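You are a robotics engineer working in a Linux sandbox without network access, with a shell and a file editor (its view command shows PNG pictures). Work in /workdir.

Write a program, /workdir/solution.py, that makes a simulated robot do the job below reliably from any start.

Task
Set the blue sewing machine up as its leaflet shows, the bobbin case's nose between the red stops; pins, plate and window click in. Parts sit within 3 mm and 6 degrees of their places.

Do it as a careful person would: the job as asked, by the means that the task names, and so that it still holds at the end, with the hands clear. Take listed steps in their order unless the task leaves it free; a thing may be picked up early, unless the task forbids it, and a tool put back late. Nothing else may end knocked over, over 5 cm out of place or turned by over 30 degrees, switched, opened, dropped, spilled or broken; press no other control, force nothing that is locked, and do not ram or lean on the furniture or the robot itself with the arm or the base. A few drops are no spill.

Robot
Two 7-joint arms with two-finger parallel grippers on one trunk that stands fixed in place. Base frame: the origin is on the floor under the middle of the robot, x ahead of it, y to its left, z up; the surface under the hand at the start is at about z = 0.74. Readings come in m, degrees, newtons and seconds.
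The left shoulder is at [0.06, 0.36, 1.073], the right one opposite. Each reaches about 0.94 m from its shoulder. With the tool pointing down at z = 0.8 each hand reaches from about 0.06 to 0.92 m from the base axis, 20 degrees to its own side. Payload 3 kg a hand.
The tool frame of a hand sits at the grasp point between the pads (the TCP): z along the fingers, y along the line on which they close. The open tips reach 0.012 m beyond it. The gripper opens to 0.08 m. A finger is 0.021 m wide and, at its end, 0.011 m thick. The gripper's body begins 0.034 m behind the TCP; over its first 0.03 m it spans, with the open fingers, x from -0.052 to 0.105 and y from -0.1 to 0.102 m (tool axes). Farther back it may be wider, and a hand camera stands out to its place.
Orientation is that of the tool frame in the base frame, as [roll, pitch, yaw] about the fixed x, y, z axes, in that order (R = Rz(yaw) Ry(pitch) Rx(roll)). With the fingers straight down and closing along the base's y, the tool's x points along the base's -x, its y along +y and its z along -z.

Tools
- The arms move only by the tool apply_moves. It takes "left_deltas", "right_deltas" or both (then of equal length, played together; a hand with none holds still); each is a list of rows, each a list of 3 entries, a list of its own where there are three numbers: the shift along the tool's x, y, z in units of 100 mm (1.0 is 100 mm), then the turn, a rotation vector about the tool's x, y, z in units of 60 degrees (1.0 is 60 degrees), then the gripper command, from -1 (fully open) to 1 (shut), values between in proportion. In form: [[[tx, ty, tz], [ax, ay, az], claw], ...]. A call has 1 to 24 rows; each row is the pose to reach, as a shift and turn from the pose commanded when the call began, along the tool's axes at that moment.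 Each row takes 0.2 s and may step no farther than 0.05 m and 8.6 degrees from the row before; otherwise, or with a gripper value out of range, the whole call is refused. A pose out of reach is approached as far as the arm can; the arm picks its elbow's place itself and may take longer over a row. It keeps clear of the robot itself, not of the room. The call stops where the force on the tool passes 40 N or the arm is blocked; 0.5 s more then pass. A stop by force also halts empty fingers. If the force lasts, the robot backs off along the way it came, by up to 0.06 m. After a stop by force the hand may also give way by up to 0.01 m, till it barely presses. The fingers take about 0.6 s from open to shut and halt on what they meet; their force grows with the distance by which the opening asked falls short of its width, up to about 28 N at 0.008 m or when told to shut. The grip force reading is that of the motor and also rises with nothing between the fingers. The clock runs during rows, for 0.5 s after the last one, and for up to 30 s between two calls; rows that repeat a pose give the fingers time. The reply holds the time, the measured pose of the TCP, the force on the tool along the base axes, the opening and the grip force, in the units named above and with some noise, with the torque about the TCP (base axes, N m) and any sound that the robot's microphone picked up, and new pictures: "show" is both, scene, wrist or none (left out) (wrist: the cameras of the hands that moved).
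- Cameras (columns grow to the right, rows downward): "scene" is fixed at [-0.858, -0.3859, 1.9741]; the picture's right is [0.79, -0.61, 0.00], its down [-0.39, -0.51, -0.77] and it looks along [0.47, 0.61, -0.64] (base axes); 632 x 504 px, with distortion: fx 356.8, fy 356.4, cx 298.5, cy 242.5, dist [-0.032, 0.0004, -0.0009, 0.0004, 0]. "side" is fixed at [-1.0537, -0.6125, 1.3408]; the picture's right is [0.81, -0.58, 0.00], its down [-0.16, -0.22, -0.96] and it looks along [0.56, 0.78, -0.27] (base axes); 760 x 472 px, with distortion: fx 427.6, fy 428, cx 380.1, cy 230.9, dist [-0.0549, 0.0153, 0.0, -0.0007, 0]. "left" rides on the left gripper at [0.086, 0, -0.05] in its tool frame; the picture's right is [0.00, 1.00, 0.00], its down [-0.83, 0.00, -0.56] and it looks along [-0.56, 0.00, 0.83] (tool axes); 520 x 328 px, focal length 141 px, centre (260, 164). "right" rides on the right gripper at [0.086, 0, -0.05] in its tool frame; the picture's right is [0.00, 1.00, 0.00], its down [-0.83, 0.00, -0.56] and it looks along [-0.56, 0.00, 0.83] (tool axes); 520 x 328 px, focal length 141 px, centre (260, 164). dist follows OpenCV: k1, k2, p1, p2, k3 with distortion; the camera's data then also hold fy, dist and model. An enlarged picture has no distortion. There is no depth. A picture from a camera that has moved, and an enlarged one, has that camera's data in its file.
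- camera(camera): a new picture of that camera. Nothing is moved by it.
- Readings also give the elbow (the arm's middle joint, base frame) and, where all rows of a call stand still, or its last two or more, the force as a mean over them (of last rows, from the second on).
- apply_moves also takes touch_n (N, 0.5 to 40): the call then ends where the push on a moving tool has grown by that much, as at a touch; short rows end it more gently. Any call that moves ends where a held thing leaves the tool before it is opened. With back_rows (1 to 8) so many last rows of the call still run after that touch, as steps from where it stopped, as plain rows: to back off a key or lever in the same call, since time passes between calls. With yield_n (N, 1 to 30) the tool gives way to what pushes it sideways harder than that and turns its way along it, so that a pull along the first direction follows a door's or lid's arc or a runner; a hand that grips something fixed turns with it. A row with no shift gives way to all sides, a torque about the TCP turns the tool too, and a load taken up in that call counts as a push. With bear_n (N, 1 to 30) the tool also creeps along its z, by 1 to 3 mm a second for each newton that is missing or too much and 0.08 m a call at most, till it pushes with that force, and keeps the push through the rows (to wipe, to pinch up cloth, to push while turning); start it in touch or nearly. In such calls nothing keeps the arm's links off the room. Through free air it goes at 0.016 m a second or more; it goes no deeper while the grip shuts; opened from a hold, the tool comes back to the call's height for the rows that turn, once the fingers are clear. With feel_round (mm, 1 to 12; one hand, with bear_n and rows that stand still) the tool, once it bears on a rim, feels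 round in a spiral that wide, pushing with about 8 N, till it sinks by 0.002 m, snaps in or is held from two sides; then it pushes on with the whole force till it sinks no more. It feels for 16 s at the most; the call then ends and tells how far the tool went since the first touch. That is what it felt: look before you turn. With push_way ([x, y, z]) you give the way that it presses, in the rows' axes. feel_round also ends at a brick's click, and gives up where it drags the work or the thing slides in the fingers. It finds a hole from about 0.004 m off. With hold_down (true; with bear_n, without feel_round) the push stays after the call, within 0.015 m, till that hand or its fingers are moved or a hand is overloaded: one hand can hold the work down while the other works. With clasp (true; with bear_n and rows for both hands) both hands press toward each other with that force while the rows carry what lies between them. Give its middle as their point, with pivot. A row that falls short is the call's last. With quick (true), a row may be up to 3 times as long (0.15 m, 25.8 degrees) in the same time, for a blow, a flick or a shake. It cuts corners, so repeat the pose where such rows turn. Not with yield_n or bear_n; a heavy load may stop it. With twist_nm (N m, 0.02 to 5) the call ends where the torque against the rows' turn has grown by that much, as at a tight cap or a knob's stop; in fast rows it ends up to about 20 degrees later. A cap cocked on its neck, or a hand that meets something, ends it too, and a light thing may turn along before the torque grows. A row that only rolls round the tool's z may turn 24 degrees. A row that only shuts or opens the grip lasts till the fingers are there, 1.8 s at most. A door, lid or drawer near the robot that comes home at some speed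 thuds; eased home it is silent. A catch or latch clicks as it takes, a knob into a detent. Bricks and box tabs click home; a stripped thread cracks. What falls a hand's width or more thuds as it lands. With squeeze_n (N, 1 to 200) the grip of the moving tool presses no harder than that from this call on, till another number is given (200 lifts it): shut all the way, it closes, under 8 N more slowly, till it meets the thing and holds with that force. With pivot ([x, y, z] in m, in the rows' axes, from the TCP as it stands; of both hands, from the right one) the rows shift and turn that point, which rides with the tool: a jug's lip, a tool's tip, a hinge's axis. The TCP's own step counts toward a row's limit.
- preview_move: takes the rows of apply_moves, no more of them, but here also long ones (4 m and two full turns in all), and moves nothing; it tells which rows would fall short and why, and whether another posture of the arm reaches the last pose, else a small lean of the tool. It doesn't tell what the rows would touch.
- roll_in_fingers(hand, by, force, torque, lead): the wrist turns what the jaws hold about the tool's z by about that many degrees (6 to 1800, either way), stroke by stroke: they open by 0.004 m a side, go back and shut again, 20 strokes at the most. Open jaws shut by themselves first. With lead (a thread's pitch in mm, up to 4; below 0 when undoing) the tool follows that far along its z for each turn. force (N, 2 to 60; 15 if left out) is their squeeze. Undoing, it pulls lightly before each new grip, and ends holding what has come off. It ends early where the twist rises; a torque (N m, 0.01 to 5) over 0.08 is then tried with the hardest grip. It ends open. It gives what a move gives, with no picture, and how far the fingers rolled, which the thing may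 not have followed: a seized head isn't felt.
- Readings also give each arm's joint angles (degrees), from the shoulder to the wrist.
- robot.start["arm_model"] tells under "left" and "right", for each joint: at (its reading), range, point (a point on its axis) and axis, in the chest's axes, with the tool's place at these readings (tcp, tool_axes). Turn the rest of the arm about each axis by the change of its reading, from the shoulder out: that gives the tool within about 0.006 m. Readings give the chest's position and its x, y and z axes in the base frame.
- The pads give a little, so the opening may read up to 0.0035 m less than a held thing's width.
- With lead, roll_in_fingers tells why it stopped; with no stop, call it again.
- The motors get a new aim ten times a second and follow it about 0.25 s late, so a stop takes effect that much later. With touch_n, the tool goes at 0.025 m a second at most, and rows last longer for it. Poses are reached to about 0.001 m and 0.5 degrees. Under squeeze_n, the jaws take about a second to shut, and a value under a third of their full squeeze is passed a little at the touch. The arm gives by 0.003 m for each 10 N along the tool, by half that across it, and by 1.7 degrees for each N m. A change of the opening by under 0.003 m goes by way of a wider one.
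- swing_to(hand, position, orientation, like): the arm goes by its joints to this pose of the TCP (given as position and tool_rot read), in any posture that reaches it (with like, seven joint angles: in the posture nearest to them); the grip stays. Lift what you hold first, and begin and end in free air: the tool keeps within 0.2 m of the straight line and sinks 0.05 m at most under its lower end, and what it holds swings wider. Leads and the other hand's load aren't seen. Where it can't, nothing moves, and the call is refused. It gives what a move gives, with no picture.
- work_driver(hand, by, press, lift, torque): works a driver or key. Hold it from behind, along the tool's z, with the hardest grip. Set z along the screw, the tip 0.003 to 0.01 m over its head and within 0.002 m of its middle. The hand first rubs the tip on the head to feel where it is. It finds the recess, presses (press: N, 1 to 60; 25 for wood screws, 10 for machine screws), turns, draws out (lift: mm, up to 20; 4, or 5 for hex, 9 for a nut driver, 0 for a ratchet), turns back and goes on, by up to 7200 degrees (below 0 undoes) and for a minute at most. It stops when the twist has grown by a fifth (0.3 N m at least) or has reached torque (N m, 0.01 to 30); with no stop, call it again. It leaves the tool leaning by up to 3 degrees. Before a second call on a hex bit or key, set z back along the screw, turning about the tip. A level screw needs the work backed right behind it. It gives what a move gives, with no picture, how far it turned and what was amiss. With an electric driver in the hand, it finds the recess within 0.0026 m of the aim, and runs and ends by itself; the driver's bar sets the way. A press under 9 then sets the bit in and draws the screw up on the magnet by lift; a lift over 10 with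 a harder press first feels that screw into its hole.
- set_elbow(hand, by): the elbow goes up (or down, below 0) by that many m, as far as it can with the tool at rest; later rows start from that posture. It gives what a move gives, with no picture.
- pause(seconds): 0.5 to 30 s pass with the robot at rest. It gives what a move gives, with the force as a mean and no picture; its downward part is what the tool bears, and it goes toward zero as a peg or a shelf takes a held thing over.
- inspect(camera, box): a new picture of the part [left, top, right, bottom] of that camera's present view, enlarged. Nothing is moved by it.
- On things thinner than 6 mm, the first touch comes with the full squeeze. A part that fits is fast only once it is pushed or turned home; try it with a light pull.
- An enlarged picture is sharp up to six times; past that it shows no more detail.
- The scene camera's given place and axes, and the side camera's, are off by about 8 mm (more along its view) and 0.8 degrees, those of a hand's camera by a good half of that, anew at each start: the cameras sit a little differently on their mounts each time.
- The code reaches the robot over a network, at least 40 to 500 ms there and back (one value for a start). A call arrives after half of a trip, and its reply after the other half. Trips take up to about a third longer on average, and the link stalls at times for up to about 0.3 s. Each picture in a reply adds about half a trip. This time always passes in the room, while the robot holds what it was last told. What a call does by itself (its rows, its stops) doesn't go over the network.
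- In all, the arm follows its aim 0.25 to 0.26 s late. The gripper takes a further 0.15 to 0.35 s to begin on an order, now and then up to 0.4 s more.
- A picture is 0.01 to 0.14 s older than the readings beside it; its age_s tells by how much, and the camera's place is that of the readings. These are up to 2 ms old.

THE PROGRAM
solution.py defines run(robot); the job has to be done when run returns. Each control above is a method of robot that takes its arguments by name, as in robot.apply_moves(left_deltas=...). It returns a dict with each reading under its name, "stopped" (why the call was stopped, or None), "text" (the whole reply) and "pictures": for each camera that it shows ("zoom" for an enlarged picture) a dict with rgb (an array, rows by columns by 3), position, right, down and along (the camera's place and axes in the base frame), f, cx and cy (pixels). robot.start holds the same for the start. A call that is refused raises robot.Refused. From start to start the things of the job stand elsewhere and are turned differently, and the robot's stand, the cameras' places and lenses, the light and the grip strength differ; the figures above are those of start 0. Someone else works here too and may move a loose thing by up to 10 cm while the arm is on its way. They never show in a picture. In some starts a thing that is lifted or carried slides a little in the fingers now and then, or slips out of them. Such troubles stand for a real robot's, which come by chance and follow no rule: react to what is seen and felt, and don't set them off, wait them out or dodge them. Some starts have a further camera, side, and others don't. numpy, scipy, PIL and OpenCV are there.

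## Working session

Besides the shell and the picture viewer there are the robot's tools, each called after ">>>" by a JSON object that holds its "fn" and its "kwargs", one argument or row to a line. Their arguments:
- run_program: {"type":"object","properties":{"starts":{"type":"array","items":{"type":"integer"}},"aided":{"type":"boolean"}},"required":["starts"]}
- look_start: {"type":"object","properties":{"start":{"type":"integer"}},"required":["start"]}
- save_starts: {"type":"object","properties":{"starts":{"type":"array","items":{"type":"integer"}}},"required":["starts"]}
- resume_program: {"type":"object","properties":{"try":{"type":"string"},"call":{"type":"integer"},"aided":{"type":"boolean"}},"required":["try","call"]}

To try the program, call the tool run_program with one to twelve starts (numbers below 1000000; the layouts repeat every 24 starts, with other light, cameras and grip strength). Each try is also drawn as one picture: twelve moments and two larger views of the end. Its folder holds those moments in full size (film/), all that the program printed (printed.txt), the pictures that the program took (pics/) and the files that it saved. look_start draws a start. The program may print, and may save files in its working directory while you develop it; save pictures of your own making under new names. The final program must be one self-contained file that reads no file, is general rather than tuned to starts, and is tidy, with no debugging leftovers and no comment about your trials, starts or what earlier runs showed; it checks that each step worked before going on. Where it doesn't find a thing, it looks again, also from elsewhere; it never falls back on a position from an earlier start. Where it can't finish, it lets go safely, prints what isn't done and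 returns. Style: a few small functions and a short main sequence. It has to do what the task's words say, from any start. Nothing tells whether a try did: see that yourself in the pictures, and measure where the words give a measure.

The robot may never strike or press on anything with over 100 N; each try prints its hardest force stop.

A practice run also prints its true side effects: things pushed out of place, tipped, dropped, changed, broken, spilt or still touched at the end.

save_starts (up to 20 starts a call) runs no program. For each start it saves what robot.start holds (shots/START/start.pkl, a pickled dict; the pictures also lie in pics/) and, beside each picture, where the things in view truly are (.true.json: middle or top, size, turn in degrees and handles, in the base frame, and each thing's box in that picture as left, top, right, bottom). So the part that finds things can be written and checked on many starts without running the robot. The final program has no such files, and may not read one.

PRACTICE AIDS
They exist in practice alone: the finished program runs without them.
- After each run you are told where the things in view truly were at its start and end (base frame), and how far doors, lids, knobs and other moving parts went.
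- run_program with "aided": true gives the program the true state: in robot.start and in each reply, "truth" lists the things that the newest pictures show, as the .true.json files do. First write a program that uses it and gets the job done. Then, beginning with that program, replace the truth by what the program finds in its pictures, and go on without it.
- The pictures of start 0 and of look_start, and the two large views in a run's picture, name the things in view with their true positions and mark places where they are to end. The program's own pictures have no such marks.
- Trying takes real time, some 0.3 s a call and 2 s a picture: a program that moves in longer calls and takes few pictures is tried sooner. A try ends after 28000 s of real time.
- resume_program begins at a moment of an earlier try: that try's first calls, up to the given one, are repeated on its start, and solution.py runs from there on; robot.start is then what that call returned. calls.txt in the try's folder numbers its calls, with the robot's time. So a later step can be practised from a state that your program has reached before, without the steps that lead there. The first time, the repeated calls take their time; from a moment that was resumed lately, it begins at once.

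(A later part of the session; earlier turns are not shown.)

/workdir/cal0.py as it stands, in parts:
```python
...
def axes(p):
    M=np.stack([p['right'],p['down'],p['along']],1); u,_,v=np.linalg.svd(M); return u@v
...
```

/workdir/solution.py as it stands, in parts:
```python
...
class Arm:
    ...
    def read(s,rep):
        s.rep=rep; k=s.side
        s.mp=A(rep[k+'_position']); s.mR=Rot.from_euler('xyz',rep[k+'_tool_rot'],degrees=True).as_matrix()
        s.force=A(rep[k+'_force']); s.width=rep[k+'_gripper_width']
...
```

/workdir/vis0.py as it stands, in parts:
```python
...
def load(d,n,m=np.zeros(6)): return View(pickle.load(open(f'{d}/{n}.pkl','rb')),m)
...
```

```bash
cd /workdir
mkdir -p src; cat > src/a_geo.py <<'E'
"""Sets the blue sewing machine up as its leaflet shows.

Lengths are in mm and angles in degrees; poses are 4 x 4 matrices in the base frame.
The left hand fits the parts of the bed, the right hand those of the top. Everything is found by
matching the outlines of the things' shapes to pictures from the hand cameras.
"""
from dataclasses import dataclass, field
from itertools import product

import cv2
import numpy as np
from numpy.linalg import inv, norm
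from scipy.ndimage import map_coordinates
from scipy.optimize import least_squares
from scipy.spatial.transform import Rotation


class Trouble(Exception):
    """A step did not work."""


# ---------------------------------------------------------------- poses and solids

def frame(xyz=(0, 0, 0), yaw=0, pitch=0, roll=0):
    pose = np.eye(4)
    pose[:3, :3] = Rotation.from_euler("ZYX", [yaw, pitch, roll], degrees=True).as_matrix()
    pose[:3, 3] = xyz
    return pose


def turn(vector):
    return Rotation.from_rotvec(vector, degrees=True).as_matrix()


def turn_vector(pose):
    return Rotation.from_matrix(pose[:3, :3]).as_rotvec(degrees=True)


def tool(xyz, yaw=0, tilt=0):
    """Pose of a hand whose fingers point down, tipped forward by tilt and then turned by yaw."""
    return frame(xyz, yaw, -tilt) @ np.diag([-1.0, 1.0, -1.0, 1.0])


def moved(pose, shift, spin=(0, 0, 0)):
    """The pose shifted along, and turned on the spot about, the base axes."""
    result = frame(pose[:3, 3] + shift)
    result[:3, :3] = turn(spin) @ pose[:3, :3]
    return result


def raised(pose, height):
    return moved(pose, (0, 0, height))


def at(pose, points):
    return np.asarray(points, float) @ pose[:3, :3].T + pose[:3, 3]


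def heading(pose):
    return np.degrees(np.arctan2(pose[1, 0], pose[0, 0]))


def unit(vectors):
    return vectors / (norm(vectors, axis=-1, keepdims=True) + 1e-9)


def box(x0, x1, y0, y1, z0, z1):
    """A solid is its middle, its half sizes and whether it is round."""
    return (x0 + x1) / 2, (y0 + y1) / 2, (z0 + z1) / 2, (x1 - x0) / 2, (y1 - y0) / 2, (z1 - z0) / 2, 0


def cylinder(r, z0, z1, x=0, y=0):
    return x, y, (z0 + z1) / 2, r, r, (z1 - z0) / 2, 1


def distance(solids, points):
    """Signed distance of each point from the nearest of the solids."""
    nearest = np.full(points.shape[:-1], np.inf)
    for *middle, a, b, c, is_round in solids:
        x, y, z = np.moveaxis(abs(points - middle), -1, 0)
        gaps = np.array([np.hypot(x, y) - a, z - c] if is_round else [x - a, y - b, z - c])
        nearest = np.minimum(nearest, norm(np.maximum(gaps, 0), axis=0) + np.minimum(gaps.max(0), 0))
    return nearest


def skin(solids, spacing=13):
    """Points spread over the surfaces of the solids."""
    points = []
    for *middle, a, b, c, is_round in solids:
        grid = np.array(list(product(*(np.linspace(-1, 1, int(2 * h / spacing) + 2) for h in (a, b, c)))))
        grid = grid[abs(grid).max(1) == 1]
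        if is_round:
            grid[:, :2] = unit(grid[:, :2]) * abs(grid[:, :2]).max(1, keepdims=True)
        points.append(middle + grid * (a, b, c))
    return np.vstack(points)


def ring(r, z, x=0, y=0, count=40):
    """An edge is rows of a point and the edge's direction there."""
    angle = np.arange(count) * 2 * np.pi / count
    cos, sin, zero = np.cos(angle), np.sin(angle), np.zeros(count)
    return np.c_[x + r * cos, y + r * sin, z + zero, -sin, cos, zero]


def line(start, end, count=12):
    way = np.subtract(end, start)
    return np.c_[start + np.linspace(0.12, 0.88, count)[:, None] * way, np.tile(unit(way), (count, 1))]


def rim(x0, x1, y0, y1, z, count=12):
    corners = [(x0, y0, z), (x1, y0, z), (x1, y1, z), (x0, y1, z)]
    return np.vstack([line(corners[i - 1], corners[i], count) for i in range(4)])


E
cat > src/b_shapes.py <<'E'
# ---------------------------------------------------------------- the things' shapes

@dataclass
class Shape:
    """A thing in its own axes, with the origin under its middle."""
    solids: list
    edges: list = field(default_factory=list)     # edges that show from above
    colours: list = field(default_factory=list)   # (colour, points that have it)
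    flanks: list = field(default_factory=list)    # round walls: (radius, height, radius, height)
    period: int = 0                               # the turn after which it looks the same; 0 if round

    @property
    def height(self):
        return max(solid[2] + solid[5] for solid in self.solids)


def dots(r, z, x=0, y=0):
    return ring(r, z, x, y, 8)[:, :3]


def bobbin_shape(filling):
    return Shape([cylinder(10.2, 0, 11.7)], [ring(10.2, 11.6), ring(2.95, 11.5, count=16)],
                 [("grey", dots(9.5, 11.7)), (filling, ring(6.8, 11.2, count=17)[:, :3])])


HOOK = Shape([cylinder(21, 0, 11)], [ring(20.95, 10.7), ring(15.3, 10.4)],
             [("grey", dots(18, 11)), ("grey", dots(5, 3))], [(21, 3, 21, 10)])
CASE = Shape([cylinder(15, 0, 11.5), box(14, 26, -3, 3, 7, 11.5)],
             [ring(14.93, 11.5)[2:-1], ring(10.85, 11.5), line((15, 3, 11.4), (26, 3, 11.4), 8),
              line((15, -3, 11.4), (26, -3, 11.4), 8)],
             [("dark", dots(13, 11.5)), ("red", dots(1, 11.5, 20.5))], [(15, 3, 15, 11)], 360)
WOUND_BOBBIN, BARE_BOBBIN = bobbin_shape("teal"), bobbin_shape("grey")
PLATE = Shape([box(-26.5, 26.5, -41, 41, 0, 5)],
              [ring(17.66, 4.9), ring(13.85, 2.4), rim(-26.5, 26.5, -41, 41, 4.8)],
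              [("grey", dots(22, 5)), ("grey", dots(5, 5, 0, 32)), ("grey", dots(5, 5, 0, -32))], period=180)
WINDOW = Shape([cylinder(17, 0, 2.5), box(-3, 3, -11, 11, 0, 10)],
               [ring(16.93, 2.4), rim(-3, 3, -11, 11, 9.7, 6)], [("blue", dots(13, 2.5))], period=180)
ATTACHMENT = Shape([box(-21, 21, -78, 78, 0, 52)], [rim(-21.15, 21.15, -77.9, 77.9, 52, 20)],
                   [("blue", rim(-15, 15, -70, 70, 52, 4)[:, :3])], period=180)
PIN = Shape([cylinder(4.5, 0, 14), cylinder(3, 0, 94)], [ring(4.5, 14, count=16)],
            [("grey", dots(0.5, 93))], [(3, 10, 3, 98)])
FELT = Shape([cylinder(23, 0, 4)], [ring(22.95, 3.8), ring(3.62, 3.8, count=16)],
             [("red", dots(19, 4)), ("red", dots(8, 4))])
SPOOL = Shape([cylinder(14.5, 53.5, 56.5), cylinder(13, 0, 56), cylinder(14.5, 0, 3)],
              [ring(14.55, 56.4), ring(3.38, 56.4, count=20)], [("light", dots(9, 56.5))], [(13, 5, 13, 50)])
CONE = Shape([cylinder(12.5, 0, 95.4), cylinder(14, 0, 85), cylinder(17, 0, 40), cylinder(20, 0, 4)],
             [ring(12.5, 95.4), ring(8.3, 95.4)], [("yellow", dots(10.4, 95.4))], [(18, 5, 14, 84)])
HOLDER = Shape([cylinder(17, 0, 2.8), cylinder(8, 0, 13)],
               [ring(17, 2.8), ring(7.95, 12.8, count=24), ring(3.3, 12.9, count=12)],
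               [("dark", dots(14, 2.8)), ("dark", dots(5.5, 13))], [(8, 3, 8, 13)])
TRAY = Shape([box(-35, 35, -160, 160, 0, 8)], [rim(-35, 35, -160, 160, 8, 20)],
             [("wood", rim(-31, 31, -154, 154, 8, 6)[:, :3])], period=180)
PIN_BLOCK = Shape([box(-22, 22, -50, 50, 0, 20)],
                  [rim(-22, 22, -50, 50, 20), ring(5, 20, 0, 27.5, 12), ring(5, 20, 0, -27.5, 12)],
                  [("wood", rim(-17, 17, -45, 45, 20, 4)[:, :3])], period=180)

# The machine's x axis points to its back and its y axis to its needle end.
WELL, PEGS, WINDER = (-18, 105), (-72.5, 75.5), (37.7, -127)
LEFT_HOLE, RIGHT_HOLE = (51.4, 20.5), (51.4, -59.5)
BASE_TOP, WELL_FLOOR, BED_TOP, MACHINE_TOP = 18, 47, 71.5, 239.5
MACHINE_SOLIDS = [
    box(-97, 97, -166, 166, 0, BASE_TOP), box(-97, 97, -166, -9, 0, BED_TOP),              # base
    box(-50, -45, -9, 160, 0, BED_TOP), box(9, 75, -9, 160, 0, BED_TOP),                   # bed around the well
    box(-50, 9, -9, 63.4, 0, BED_TOP), box(-50, 9, 146.6, 160, 0, BED_TOP),
    box(15, 85, -162, -45, 0, 230), box(15, 85, 78, 163, 125, 230),                        # pillar, head
    box(14, 86, -165, 167, 190, MACHINE_TOP), box(16, 50, 94, 114, 70, 125),               # arm, needle
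    box(-12, 15, -140, -84, 107, 163), box(10, 90, -190, -160, 145, 225),                  # dial, handwheel
    box(4, 15, 102, 108, 195, 215), cylinder(6, 230, 254, 45, 105),                        # thread guides
    cylinder(3, 230, 258, *WINDER), cylinder(5, 230, 253, 38, -147)]                       # winder, its stop
MACHINE_FROM_ABOVE = Shape(
    MACHINE_SOLIDS, [ring(4.77, MACHINE_TOP, *LEFT_HOLE), ring(4.77, MACHINE_TOP, *RIGHT_HOLE)],
    [("dark", dots(1.5, MACHINE_TOP, *hole)) for hole in (LEFT_HOLE, RIGHT_HOLE)]
    + [("light", rim(25, 75, -110, 150, MACHINE_TOP, 5)[:, :3])], period=360)
MACHINE_FROM_FRONT = Shape(MACHINE_SOLIDS, [rim(-44.95, 8.95, 63.4, 146.6, BED_TOP, 24)], period=360)
LEAFLET = Shape([box(280, 380, 210, 590, 0, 270)])

BODY = [box(-25, 25, -102, 102, -155, -34), box(-52, -25, -20, 20, -84, -44), cylinder(44, -170, -112),
        box(72, 108, -22, 22, -86, -50), box(25, 80, -8, 8, -98, -72)]


def fingers(opening):
    half = opening / 2
    return [box(-10.5, 10.5, *sorted((side * half, side * (half + thick))), z0, z1)
            for side in (-1, 1) for thick, z0, z1 in ((14, -6, 12), (26, -34, -8))]


@dataclass(eq=False)
class Thing:
    name: str
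    shape: Shape
    pose: np.ndarray = None       # None while its place is not known
    seated: bool = False

    def distance(self, points):
        return distance(self.shape.solids, at(inv(self.pose), points))


E
cat > src/c_vision.py <<'E'
# ---------------------------------------------------------------- vision

class View:
    """A hand camera's picture. mount is the camera's shift and turn from its stated place."""

    def __init__(self, picture, mount):
        left, _, right = np.linalg.svd(np.stack([picture["right"], picture["down"], picture["along"]], 1))
        self.stated = frame(1000 * np.asarray(picture["position"]))
        self.stated[:3, :3] = left @ right
        self.focal, self.middle = picture["f"], np.array([picture["cx"], picture["cy"]]) - 0.5
        self.rgb = cv2.GaussianBlur(picture["rgb"].astype(np.float32), (0, 0), 0.8)
        self.size = np.array(self.rgb.shape[1::-1])
        self.remount(mount)

    def remount(self, mount):
        self.pose = self.stated @ moved(np.eye(4), mount[:3], mount[3:])
        self.eye = self.pose[:3, 3]

    def project(self, points):
        seen = (points - self.eye) @ self.pose[:3, :3]
        return self.middle + self.focal * seen[..., :2] / np.maximum(seen[..., 2:], 1)

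    def scale(self, point):
        """Pixels per mm at a point."""
        return self.focal / max((point - self.eye) @ self.pose[:3, 2], 20)

    def inside(self, pixels):
        return ((pixels > 2) & (pixels < self.size - 3)).all(-1)

    def read(self, image, pixels):
        """The image's values at the pixels; zero outside the picture."""
        index = np.clip(np.rint(pixels), 0, self.size - 1).astype(int)
        return image[index[..., 1], index[..., 0]] * self.inside(pixels)

    def normals(self, points, directions):
        along = unit(self.project(points + 0.1 * directions) - self.project(points))
        return along[..., ::-1] * (1, -1)

    def colour(self, name):
        """Mask of the pixels with that colour, taking the greyest part of the picture for white balance."""
        logs = np.log(self.rgb + 6)
        sample = logs[::4, ::4].reshape(-1, 3)
        grey = sample[(np.ptp(sample, axis=1) < 0.25) & (sample[:, 1] > 3.7)]
        r, g, b = np.moveaxis(logs - (np.median(grey, 0) if len(grey) > 50 else 4.7), -1, 0)
        plain = (abs(r - g) < 0.2) & (abs(b - g) < 0.2)
        return {"red": r - g > 0.6, "teal": g - r > 0.35, "yellow": g - b > 0.6, "blue": b - r > 0.17,
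                "wood": (r - g > 0.15) & (r - g < 0.6) & (g - b > 0.2), "dark": (g < -0.35) & (r - g < 0.4),
                "grey": plain & (g > -0.75), "light": plain & (g > -0.25)}[name]

    def grain(self, blur):
        """Direction of the edges as a complex image of doubled angles, near 1 in size on any clear edge."""
        logs = cv2.GaussianBlur(np.log(self.rgb + 12), (0, 0), 0.6 * blur)
        slope = ((cv2.Sobel(logs, -1, 1, 0) + 1j * cv2.Sobel(logs, -1, 0, 1)) ** 2).sum(2)
        return slope / (abs(slope) + 12 * np.median(abs(slope)) + 1e-6)

    def edges_near(self, points, directions, reach):
        """The strongest edge within reach of each point: its pixel, its normal and whether there is one."""
        pixels, normals = self.project(points), self.normals(points, directions)
        span = max(2.0, reach * self.scale(points.mean(0)))
        steps = np.arange(-span - 1, span + 1.01, 0.5)
        across = pixels[:, None] + steps[:, None] * normals[:, None]
        strip = across + np.multiply.outer((-1.5, 0, 1.5), normals[:, None, ::-1] * (1, -1))
        shades = np.log(12 + np.stack([map_coordinates(self.rgb[..., k], [strip[..., 1], strip[..., 0]], order=1,
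                                                       mode="nearest").mean(0) for k in range(3)], -1))
        slope = norm(shades[:, 2:] - shades[:, :-2], axis=2)
        peak = np.clip(slope.argmax(1), 1, slope.shape[1] - 2)
        before, top, after = (slope[np.arange(len(points)), peak + k] for k in (-1, 0, 1))
        offset = steps[peak + 1] + 0.25 * np.clip((before - after) / (before - 2 * top + after - 1e-9), -2, 2)
        found = (top > 0.03) & (top >= before) & (top >= after) & self.inside(pixels)
        return pixels + offset[:, None] * normals, normals, found


def unhidden(points, eye, things):
    """Which of the points no thing hides from the eye."""
    rays = points[:, None] + np.geomspace(1.5, 200, 30)[:, None] * unit(eye - points)[:, None]
    rays = np.where((norm(rays - points[:, None], axis=2) < norm(eye - points, axis=1)[:, None])[..., None], rays, eye)
    return np.all([thing.distance(rays).min(1) > -0.4 for thing in things], axis=0)


def outline(view, shape, pose, others=()):
    """The edges of a shape at that pose that the view shows, in the shape's own axes."""
    x, y, _ = at(inv(pose), view.eye)
    edges = list(shape.edges)
    for (r0, z0, r1, z1), side in product(shape.flanks, (-1, 1)):
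        angle = np.arctan2(y, x) + side * np.arccos(min(1, r0 / np.hypot(x, y)))
        out = np.array([np.cos(angle), np.sin(angle)])
        edges.append(line((*r0 * out, z0), (*r1 * out, z1), int(np.clip(abs(z1 - z0) / 2, 5, 30))))
    edges = np.vstack(edges)
    return edges[unhidden(at(pose, edges[:, :3]), view.eye, [Thing("", shape, pose), *others])]


def search(view, shape, centre, spans, yaws=(0,), step=1.5, count=3, others=()):
    """The best few poses for the shape on a grid of shifts (spans, along the axes of centre) and turns."""
    shifts = np.array(list(product(*(np.arange(-(s // step), s // step + 1) * step for s in spans))))
    shifts = shifts @ centre[:3, :3].T
    grain = view.grain(max(1.0, 0.6 * step * view.scale(centre[:3, 3])))
    masks = [(view.colour(name), points) for name, points in shape.colours]
    found = []
    for yaw in yaws:
        pose, trial, tint = centre @ frame(yaw=yaw), shifts, np.ones(len(shifts))
        for mask, points in masks:
            tint = tint * np.minimum(1, 3 * view.read(mask, view.project(at(pose, points) + trial[:, None])).mean(1))
            trial, tint = trial[tint > 0.5], tint[tint > 0.5]
        edges = outline(view, shape, pose, others) if len(trial) else []
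        if len(edges):
            points = at(pose, edges[:, :3]) + trial[:, None]
            normals = view.normals(points, edges[:, 3:] @ pose[:3, :3].T) @ (1, -1j)
            score = (view.read(grain, view.project(points)) * normals ** 2).real.mean(1) * tint
            found += [(score[i], moved(pose, trial[i])) for i in np.argsort(-score)[:300]]
    best = []
    for _, pose in sorted(found, key=lambda item: -item[0]):
        if len(best) < count and all(norm(pose[:3, 3] - other[:3, 3]) > 4 * step for other in best):
            best.append(pose)
    return best


def match(view, shape, pose, reach, others=()):
    """Ties the shape's outline to the picture's edges. Gives the misfit in mm as a function of the pose."""
    edges = outline(view, shape, pose, others)
    edges = edges[view.inside(view.project(at(pose, edges[:, :3])))]
    if len(edges) < 10:
        return lambda trial: np.full(10, 9.0)
    points = at(pose, edges[:, :3])
    pixels, normals, found = view.edges_near(points, edges[:, 3:] @ pose[:3, :3].T, reach)
    scale = view.scale(points.mean(0))
    return lambda trial: np.where(found, ((view.project(at(trial, edges[:, :3])) - pixels) * normals).sum(1) / scale, 9)


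def refine(views, shape, pose, slack, others=(), reaches=(1.5, 0.8, 0.6)):
    """Fits the pose to the views. slack: how far it may be off along and about its own axes (0: held).

    Gives the pose and the share of the outline that lies on an edge."""
    def varied(change):
        change = change * slack
        return pose @ moved(np.eye(4), change[:3], change[3:])

    change = np.zeros(6)
    for reach in reaches:
        misfits = [match(view, shape, varied(change), reach, others) for view in views]
        change = least_squares(lambda c: np.concatenate([m(varied(c)) for m in misfits] + [0.3 * c]), change,
                               loss="cauchy", f_scale=0.2, max_nfev=25).x
    good = [abs(match(view, shape, varied(change), 1.2, others)(varied(change)))
            < max(0.4, 0.7 / view.scale(pose[:3, 3])) for view in views]
    return varied(change), np.concatenate(good).mean()


def fit_mount(views, shape, pose):
    """The camera mount and the shape's pose that best explain all views, and the typical misfit."""
    matches = []
    for view in views:
        for guess in search(view, shape, pose, (14, 14, 0), count=1):
            guess, share = refine([view], shape, guess, (9, 9, 9, 0, 0, 3))
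            if share > 0.5:
                matches.append((view, match(view, shape, guess, 0.6)))
    if len(matches) < 4:
        raise Trouble("the machine shows in too few pictures")

    def misfit(x):
        for view, _ in matches:
            view.remount(x[:6])
        return np.concatenate([m(moved(pose, x[6:9], (0, 0, x[9]))) for _, m in matches] + [x[:6] / (8, 8, 8, 1, 1, 1)])

    x = np.zeros(10)
    for scale in (2, 0.2):
        x = least_squares(misfit, x, loss="cauchy", f_scale=scale).x
    return x[:6], moved(pose, x[6:9], (0, 0, x[9])), np.median(abs(misfit(x)))


E
cat > src/d_arm.py <<'E'
# ---------------------------------------------------------------- an arm

CAMERA = frame((86.3, 0, -50.5), 90, 0, -34.25)     # in the tool's axes
BODY_POINTS = skin(BODY)
REACH = 712                                         # from the shoulder to the wrist


class Arm:
    def __init__(self, robot, side, things):
        self.robot, self.side, self.things = robot, side, things
        self.sign = 1 if side == "left" else -1
        self.shoulder = 1000 * np.add(robot.start["arm_model"][side]["point"][0], robot.start["chest position"])
        self.mount = np.zeros(6)
        self.held, self.grip = None, None           # the thing in the fingers and its pose in the tool's axes
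        self.note(robot.start)
        self.opening = 80

    def note(self, reply):
        roll, pitch, yaw = reply[self.side + "_tool_rot"]
        self.pose = frame(1000 * np.array(reply[self.side + "_position"]), yaw, pitch, roll)
        self.width = 1000 * reply[self.side + "_gripper_width"]
        self.force = np.array(reply.get(self.side + "_mean force", reply[self.side + "_force"]))
        if self.held:
            self.held.pose = self.pose @ self.grip

    def rows(self, poses):
        steps = [inv(self.pose) @ pose for pose in poses]
        claw = float(np.clip(1 - self.opening / 40, -1, 1))
        return {self.side + "_deltas": [[(s[:3, 3] / 100).tolist(), (turn_vector(s) / 60).tolist(), claw] for s in steps]}

    def play(self, poses, **options):
        """Runs through the poses. Gives why it stopped, or None."""
        for first in range(0, len(poses), 24):
            reply = self.robot.apply_moves(**self.rows(poses[first:first + 24]), show="none", **options)
            self.note(reply)
            if reply["stopped"] or "out of reach" in reply["text"] and norm((self.pose - poses[first:first + 24][-1])[:3, 3]) > 3:
                return reply["stopped"] or "out of reach"

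    def split(self, pose):
        """An orientation as the lean of the fingers and a yaw within the range of the last joint."""
        axis = np.cross((0, 0, -1), pose[:3, 2])
        lean = unit(axis) * np.degrees(np.arccos(np.clip(-pose[2, 2], -1, 1)))
        least = -225 if self.sign > 0 else -135
        return np.r_[lean, (heading(moved(pose, 0, -lean) @ tool(0)) - least) % 360 + least]

    def between(self, waypoints, step=35, angle=7.5):
        """Poses along straight lines through the waypoints, without the first."""
        poses = []
        for start, end in zip(waypoints, waypoints[1:]):
            a, b = np.r_[start[:3, 3], self.split(start)], np.r_[end[:3, 3], self.split(end)]
            count = int(max(norm((b - a)[:3]) / step, 1.1 * norm((b - a)[3:]) / angle)) + 1
            poses += [moved(tool(x[:3], x[6]), 0, x[3:6]) for x in np.linspace(a, b, count + 1)[1:]]
        return poses

    def go(self, *waypoints, step=35):
        poses = self.between([self.pose, *waypoints], step)
        stopped = self.play(poses + poses[-1:])
        if stopped:
            raise Trouble(f"the {self.side} hand was stopped: {stopped}")

    def settle(self, goal, within=0.35, tries=4):
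        """Comes to the goal closely: a dying wiggle frees the joints from their friction."""
        for _ in range(tries):
            if norm((self.pose - goal)[:3, 3]) < within:
                return
            sizes = np.linspace(1, 0, 9) * (-1) ** np.arange(9)
            self.play([moved(goal, s * np.array([1.3, 1.3, 0.6]), s * np.full(3, 0.4)) for s in sizes])

    def touch(self, goal, force, step=1.0):
        """Moves slowly toward the goal. Tells whether it met that force on the way."""
        return self.play(self.between([self.pose, goal], step), touch_n=force) is not None

    def set_opening(self, opening, squeeze=200):
        self.opening = opening
        self.play([self.pose] * 2, squeeze_n=squeeze)

    def wrist(self, pose):
        hub = at(pose, (0, 0, -207))
        back = self.shoulder - hub
        return hub, hub + 88 * unit(back - pose[:3, 2] * (back @ pose[:3, 2]))

    def spare_reach(self, pose):
        """How far the arm is from being stretched, or from the end of its wrist's joints."""
        wrist = self.wrist(pose)[1] - self.shoulder
        length, level = norm(wrist), norm(wrist[:2])
        if length > REACH:
            return REACH - length
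        slope = np.degrees(np.arctan2(-wrist[2], level) + np.arccos((length ** 2 + 47600) / (786 * length))) + 12
        forward = np.degrees(np.arctan2(pose[:2, 2] @ wrist[:2] / level, -pose[2, 2]))
        spin = self.sign * (self.split(pose)[3] - np.degrees(np.arctan2(wrist[1], wrist[0])))
        return min(REACH - length, 3 * (120 - slope - forward), 2 * (108 - spin), 2 * (spin + 198))

    def clearance(self, pose, opening=None, ignore=(), load=None):
        """The least distance of hand, forearm and load (a thing and its grip) from everything else."""
        held, grip = load or (self.held, self.grip)
        tips = skin(fingers(self.width if opening is None else opening), 10)
        points = at(pose, np.vstack([BODY_POINTS, tips] + ([at(grip, skin(held.shape.solids))] if held else [])))
        hub, wrist = self.wrist(pose)
        joints = [hub, wrist] + [wrist + d * unit(self.shoulder - wrist + (0, 0, 120)) for d in (40, 80, 120, 160)]
        table = self.things[0].pose[2, 3]
        least = points[:len(BODY_POINTS), 2].min() - table
        points, radii = np.vstack([points, joints]), np.r_[np.zeros(len(points)), np.full(len(joints), 54)]
        for thing in self.things:
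            if thing.pose is not None and thing is not held and thing not in ignore:
                if thing.distance(pose[:3, 3]) < 330:
                    least = min(least, (thing.distance(points) - radii).min())
        return least

    def routes(self, goal):
        """Ways to the goal, the shortest first: straight, or up, across and down, nearer to the robot if need be."""
        table, routes = self.things[0].pose[2, 3], [[goal]]
        for height, back in product((60, 120, 200, 300, 380, 440), (0, 70, 150)):
            ends = [raised(pose, max(0, table + height - pose[2, 3])) for pose in (self.pose, goal)]
            drawn = [moved(pose, back * unit((self.shoulder - pose[:3, 3]) * (1, 1, 0))) for pose in ends]
            routes.append([ends[0], *drawn, ends[1], goal] if back else [*ends, goal])
            if back:
                routes.append([*drawn, goal])
        return sorted(routes, key=lambda r: norm(np.diff([p[:3, 3] for p in [self.pose, *r]], axis=0), axis=1).sum())

    def travel(self, goal, then=()):
        """Goes to the goal by a clear way, if there is one and the arm can go on to the later poses."""
        ends = [(pose[:3, 3], self.clearance(pose)) for pose in (self.pose, goal)]

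        def is_clear(pose):
            need = min([25] + [gap - 2 + 0.1 * norm(pose[:3, 3] - end) for end, gap in ends])
            return self.spare_reach(pose) > -8 and self.clearance(pose) > need

        previews = 0
        for route in self.routes(goal) if ends[1][1] > 0 else ():
            if all(is_clear(pose) for pose in self.between([self.pose, *route], 20, 12)):
                rows = self.between([self.pose, *route, *then], 400, 45)
                if "short" not in self.robot.preview_move(**self.rows(rows[:24]))["text"]:
                    self.go(*[b for a, b in zip([self.pose] + route, route) if abs(a - b).max() > 1e-6] or [goal])
                    return True
                previews += 1
                if previews == 3:
                    break
        return False

    def look(self, point, radius):
        """An enlarged picture of what lies within radius of the point."""
        x, y, depth = at(inv(self.pose @ CAMERA), point)
        focal = self.robot.start["pictures"][self.side]["f"]
        middle, half = (260, 164) + focal * np.array([x, y]) / max(depth, 20), max(focal * radius / max(depth, 20), 20)
        half = np.minimum(np.array([520 / 328, 1]) * half, (260, 164))
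        middle = np.clip(middle, half, (520, 328) - half)
        window = [int(round(v)) for v in (*middle - half, *middle + half)]
        return View(self.robot.inspect(camera=self.side, box=window)["pictures"]["zoom"], self.mount)


def viewpoint(point, away, yaw, tilt, lean):
    """The hand's pose from which its camera sees the point that far away and lean degrees off its axis."""
    pose = tool((0, 0, 0), yaw, tilt)
    return moved(pose, point - at(pose @ CAMERA @ frame(roll=-lean), (0, 0, away)))


E
cat > build.sh <<'E'
#!/bin/bash
cd /workdir; cat src/*.py > main.py; cat main.py ${@} > solution.py; python3 -m py_compile solution.py
E
chmod +x build.sh; ./build.sh; python3 - <<'E'
import sys; sys.path.insert(0,'/workdir')
from main import *
print(CAMERA.round(3), len(BODY_POINTS))
p=viewpoint(np.array([600,0,740.]),300,0,0,-25); print(p.round(1), at(p,CAMERA[:3,3]))
import pickle
class R: start=pickle.load(open('/workdir/shots/0/start.pkl','rb'))
M=Thing('m',MACHINE_FROM_ABOVE,frame((658,-200,740)))
a=Arm(R,'left',[M]); print(a.shoulder,a.split(tool((0,0,0),-100,27)),a.spare_reach(tool((510,270,755),0,27)),a.spare_reach(tool((794,300,1177),0,0)))
import time; t=time.time(); print(a.clearance(tool((640,-95,808),0,27),45),time.time()-t)
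E
```

```text
[[  0.     -0.827  -0.563  86.3  ]
 [  1.      0.      0.      0.   ]
 [  0.     -0.563   0.827 -50.5  ]
 [  0.      0.      0.      1.   ]] 984
[[ -1.    0.    0.  638.1]
 [  0.    1.    0.   -0. ]
 [  0.    0.   -1.  985.6]
 [  0.    0.    0.    1. ]] [ 5.51777230e+02 -9.07208956e-15  1.03609891e+03]
[  59.9  360.1 1073. ] [ -26.58980927    4.68850079    0.         -100.        ] -5.252123844603769 -7.267651558084481
-1.1388480537583519 0.006584644317626953
```

```bash
cd /workdir; ls; ls src runs; cat build.sh; wc -l src/*
```

```text
__pycache__
build.sh
cal0.py
cal1.py
e1.py
e2.py
e3.py
e4.py
e5.py
e6.py
layouts.pkl
lib0.py
m1.py
m2.py
m3.py
m4.py
m5.py
mL0.npy
mR0.npy
main.py
pics
runs
sheet.py
shots
solution.py
src
start0
tab.py
v
vis0.py
runs:
003_start0
004_start0
005_start0
006_start0
007_start0
008_start0

src:
a_geo.py
b_shapes.py
c_vision.py
d_arm.py
#!/bin/bash
cd /workdir; cat src/*.py > main.py; cat main.py ${@} > solution.py; python3 -m py_compile solution.py
  114 src/a_geo.py
   97 src/b_shapes.py
  168 src/c_vision.py
  156 src/d_arm.py
  535 total
```

```bash
cd /workdir; cat src/a_geo.py src/b_shapes.py
```

```text
"""Sets the blue sewing machine up as its leaflet shows.

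Lengths are in mm and angles in degrees; poses are 4 x 4 matrices in the base frame.
The left hand fits the parts of the bed, the right hand those of the top. Everything is found by
matching the outlines of the things' shapes to pictures from the hand cameras.
"""
from dataclasses import dataclass, field
from itertools import product

import cv2
import numpy as np
from numpy.linalg import inv, norm
from scipy.ndimage import map_coordinates
from scipy.optimize import least_squares
from scipy.spatial.transform import Rotation


class Trouble(Exception):
    """A step did not work."""


# ---------------------------------------------------------------- poses and solids

def frame(xyz=(0, 0, 0), yaw=0, pitch=0, roll=0):
    pose = np.eye(4)
    pose[:3, :3] = Rotation.from_euler("ZYX", [yaw, pitch, roll], degrees=True).as_matrix()
    pose[:3, 3] = xyz
    return pose


def turn(vector):
    return Rotation.from_rotvec(vector, degrees=True).as_matrix()


def turn_vector(pose):
    return Rotation.from_matrix(pose[:3, :3]).as_rotvec(degrees=True)


def tool(xyz, yaw=0, tilt=0):
    """Pose of a hand whose fingers point down, tipped forward by tilt and then turned by yaw."""
    return frame(xyz, yaw, -tilt) @ np.diag([-1.0, 1.0, -1.0, 1.0])


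def moved(pose, shift, spin=(0, 0, 0)):
    """The pose shifted along, and turned on the spot about, the base axes."""
    result = frame(pose[:3, 3] + shift)
    result[:3, :3] = turn(spin) @ pose[:3, :3]
    return result


def raised(pose, height):
    return moved(pose, (0, 0, height))


def at(pose, points):
    return np.asarray(points, float) @ pose[:3, :3].T + pose[:3, 3]


def heading(pose):
    return np.degrees(np.arctan2(pose[1, 0], pose[0, 0]))


def unit(vectors):
    return vectors / (norm(vectors, axis=-1, keepdims=True) + 1e-9)


def box(x0, x1, y0, y1, z0, z1):
    """A solid is its middle, its half sizes and whether it is round."""
    return (x0 + x1) / 2, (y0 + y1) / 2, (z0 + z1) / 2, (x1 - x0) / 2, (y1 - y0) / 2, (z1 - z0) / 2, 0


def cylinder(r, z0, z1, x=0, y=0):
    return x, y, (z0 + z1) / 2, r, r, (z1 - z0) / 2, 1


def distance(solids, points):
    """Signed distance of each point from the nearest of the solids."""
    nearest = np.full(points.shape[:-1], np.inf)
    for *middle, a, b, c, is_round in solids:
        x, y, z = np.moveaxis(abs(points - middle), -1, 0)
        gaps = np.array([np.hypot(x, y) - a, z - c] if is_round else [x - a, y - b, z - c])
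        nearest = np.minimum(nearest, norm(np.maximum(gaps, 0), axis=0) + np.minimum(gaps.max(0), 0))
    return nearest


def skin(solids, spacing=13):
    """Points spread over the surfaces of the solids."""
    points = []
    for *middle, a, b, c, is_round in solids:
        grid = np.array(list(product(*(np.linspace(-1, 1, int(2 * h / spacing) + 2) for h in (a, b, c)))))
        grid = grid[abs(grid).max(1) == 1]
        if is_round:
            grid[:, :2] = unit(grid[:, :2]) * abs(grid[:, :2]).max(1, keepdims=True)
        points.append(middle + grid * (a, b, c))
    return np.vstack(points)


def ring(r, z, x=0, y=0, count=40):
    """An edge is rows of a point and the edge's direction there."""
    angle = np.arange(count) * 2 * np.pi / count
    cos, sin, zero = np.cos(angle), np.sin(angle), np.zeros(count)
    return np.c_[x + r * cos, y + r * sin, z + zero, -sin, cos, zero]


def line(start, end, count=12):
    way = np.subtract(end, start)
    return np.c_[start + np.linspace(0.12, 0.88, count)[:, None] * way, np.tile(unit(way), (count, 1))]


def rim(x0, x1, y0, y1, z, count=12):
    corners = [(x0, y0, z), (x1, y0, z), (x1, y1, z), (x0, y1, z)]
    return np.vstack([line(corners[i - 1], corners[i], count) for i in range(4)])


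# ---------------------------------------------------------------- the things' shapes

@dataclass
class Shape:
    """A thing in its own axes, with the origin under its middle."""
    solids: list
    edges: list = field(default_factory=list)     # edges that show from above
    colours: list = field(default_factory=list)   # (colour, points that have it)
    flanks: list = field(default_factory=list)    # round walls: (radius, height, radius, height)
    period: int = 0                               # the turn after which it looks the same; 0 if round

    @property
    def height(self):
        return max(solid[2] + solid[5] for solid in self.solids)


def dots(r, z, x=0, y=0):
    return ring(r, z, x, y, 8)[:, :3]


def bobbin_shape(filling):
    return Shape([cylinder(10.2, 0, 11.7)], [ring(10.2, 11.6), ring(2.95, 11.5, count=16)],
                 [("grey", dots(9.5, 11.7)), (filling, ring(6.8, 11.2, count=17)[:, :3])])


HOOK = Shape([cylinder(21, 0, 11)], [ring(20.95, 10.7), ring(15.3, 10.4)],
             [("grey", dots(18, 11)), ("grey", dots(5, 3))], [(21, 3, 21, 10)])
CASE = Shape([cylinder(15, 0, 11.5), box(14, 26, -3, 3, 7, 11.5)],
             [ring(14.93, 11.5)[2:-1], ring(10.85, 11.5), line((15, 3, 11.4), (26, 3, 11.4), 8),
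              line((15, -3, 11.4), (26, -3, 11.4), 8)],
             [("dark", dots(13, 11.5)), ("red", dots(1, 11.5, 20.5))], [(15, 3, 15, 11)], 360)
WOUND_BOBBIN, BARE_BOBBIN = bobbin_shape("teal"), bobbin_shape("grey")
PLATE = Shape([box(-26.5, 26.5, -41, 41, 0, 5)],
              [ring(17.66, 4.9), ring(13.85, 2.4), rim(-26.5, 26.5, -41, 41, 4.8)],
              [("grey", dots(22, 5)), ("grey", dots(5, 5, 0, 32)), ("grey", dots(5, 5, 0, -32))], period=180)
WINDOW = Shape([cylinder(17, 0, 2.5), box(-3, 3, -11, 11, 0, 10)],
               [ring(16.93, 2.4), rim(-3, 3, -11, 11, 9.7, 6)], [("blue", dots(13, 2.5))], period=180)
ATTACHMENT = Shape([box(-21, 21, -78, 78, 0, 52)], [rim(-21.15, 21.15, -77.9, 77.9, 52, 20)],
                   [("blue", rim(-15, 15, -70, 70, 52, 4)[:, :3])], period=180)
PIN = Shape([cylinder(4.5, 0, 14), cylinder(3, 0, 94)], [ring(4.5, 14, count=16)],
            [("grey", dots(0.5, 93))], [(3, 10, 3, 98)])
FELT = Shape([cylinder(23, 0, 4)], [ring(22.95, 3.8), ring(3.62, 3.8, count=16)],
             [("red", dots(19, 4)), ("red", dots(8, 4))])
SPOOL = Shape([cylinder(14.5, 53.5, 56.5), cylinder(13, 0, 56), cylinder(14.5, 0, 3)],
              [ring(14.55, 56.4), ring(3.38, 56.4, count=20)], [("light", dots(9, 56.5))], [(13, 5, 13, 50)])
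CONE = Shape([cylinder(12.5, 0, 95.4), cylinder(14, 0, 85), cylinder(17, 0, 40), cylinder(20, 0, 4)],
             [ring(12.5, 95.4), ring(8.3, 95.4)], [("yellow", dots(10.4, 95.4))], [(18, 5, 14, 84)])
HOLDER = Shape([cylinder(17, 0, 2.8), cylinder(8, 0, 13)],
               [ring(17, 2.8), ring(7.95, 12.8, count=24), ring(3.3, 12.9, count=12)],
               [("dark", dots(14, 2.8)), ("dark", dots(5.5, 13))], [(8, 3, 8, 13)])
TRAY = Shape([box(-35, 35, -160, 160, 0, 8)], [rim(-35, 35, -160, 160, 8, 20)],
             [("wood", rim(-31, 31, -154, 154, 8, 6)[:, :3])], period=180)
PIN_BLOCK = Shape([box(-22, 22, -50, 50, 0, 20)],
                  [rim(-22, 22, -50, 50, 20), ring(5, 20, 0, 27.5, 12), ring(5, 20, 0, -27.5, 12)],
                  [("wood", rim(-17, 17, -45, 45, 20, 4)[:, :3])], period=180)

# The machine's x axis points to its back and its y axis to its needle end.
WELL, PEGS, WINDER = (-18, 105), (-72.5, 75.5), (37.7, -127)
LEFT_HOLE, RIGHT_HOLE = (51.4, 20.5), (51.4, -59.5)
BASE_TOP, WELL_FLOOR, BED_TOP, MACHINE_TOP = 18, 47, 71.5, 239.5
MACHINE_SOLIDS = [
    box(-97, 97, -166, 166, 0, BASE_TOP), box(-97, 97, -166, -9, 0, BED_TOP),              # base
    box(-50, -45, -9, 160, 0, BED_TOP), box(9, 75, -9, 160, 0, BED_TOP),                   # bed around the well
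    box(-50, 9, -9, 63.4, 0, BED_TOP), box(-50, 9, 146.6, 160, 0, BED_TOP),
    box(15, 85, -162, -45, 0, 230), box(15, 85, 78, 163, 125, 230),                        # pillar, head
    box(14, 86, -165, 167, 190, MACHINE_TOP), box(16, 50, 94, 114, 70, 125),               # arm, needle
    box(-12, 15, -140, -84, 107, 163), box(10, 90, -190, -160, 145, 225),                  # dial, handwheel
    box(4, 15, 102, 108, 195, 215), cylinder(6, 230, 254, 45, 105),                        # thread guides
    cylinder(3, 230, 258, *WINDER), cylinder(5, 230, 253, 38, -147)]                       # winder, its stop
MACHINE_FROM_ABOVE = Shape(
    MACHINE_SOLIDS, [ring(4.77, MACHINE_TOP, *LEFT_HOLE), ring(4.77, MACHINE_TOP, *RIGHT_HOLE)],
    [("dark", dots(1.5, MACHINE_TOP, *hole)) for hole in (LEFT_HOLE, RIGHT_HOLE)]
    + [("light", rim(25, 75, -110, 150, MACHINE_TOP, 5)[:, :3])], period=360)
MACHINE_FROM_FRONT = Shape(MACHINE_SOLIDS, [rim(-44.95, 8.95, 63.4, 146.6, BED_TOP, 24)], period=360)
LEAFLET = Shape([box(280, 380, 210, 590, 0, 270)])

BODY = [box(-25, 25, -102, 102, -155, -34), box(-52, -25, -20, 20, -84, -44), cylinder(44, -170, -112),
        box(72, 108, -22, 22, -86, -50), box(25, 80, -8, 8, -98, -72)]


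def fingers(opening):
    half = opening / 2
    return [box(-10.5, 10.5, *sorted((side * half, side * (half + thick))), z0, z1)
            for side in (-1, 1) for thick, z0, z1 in ((14, -6, 12), (26, -34, -8))]


@dataclass(eq=False)
class Thing:
    name: str
    shape: Shape
    pose: np.ndarray = None       # None while its place is not known
    seated: bool = False

    def distance(self, points):
        return distance(self.shape.solids, at(inv(self.pose), points))
```

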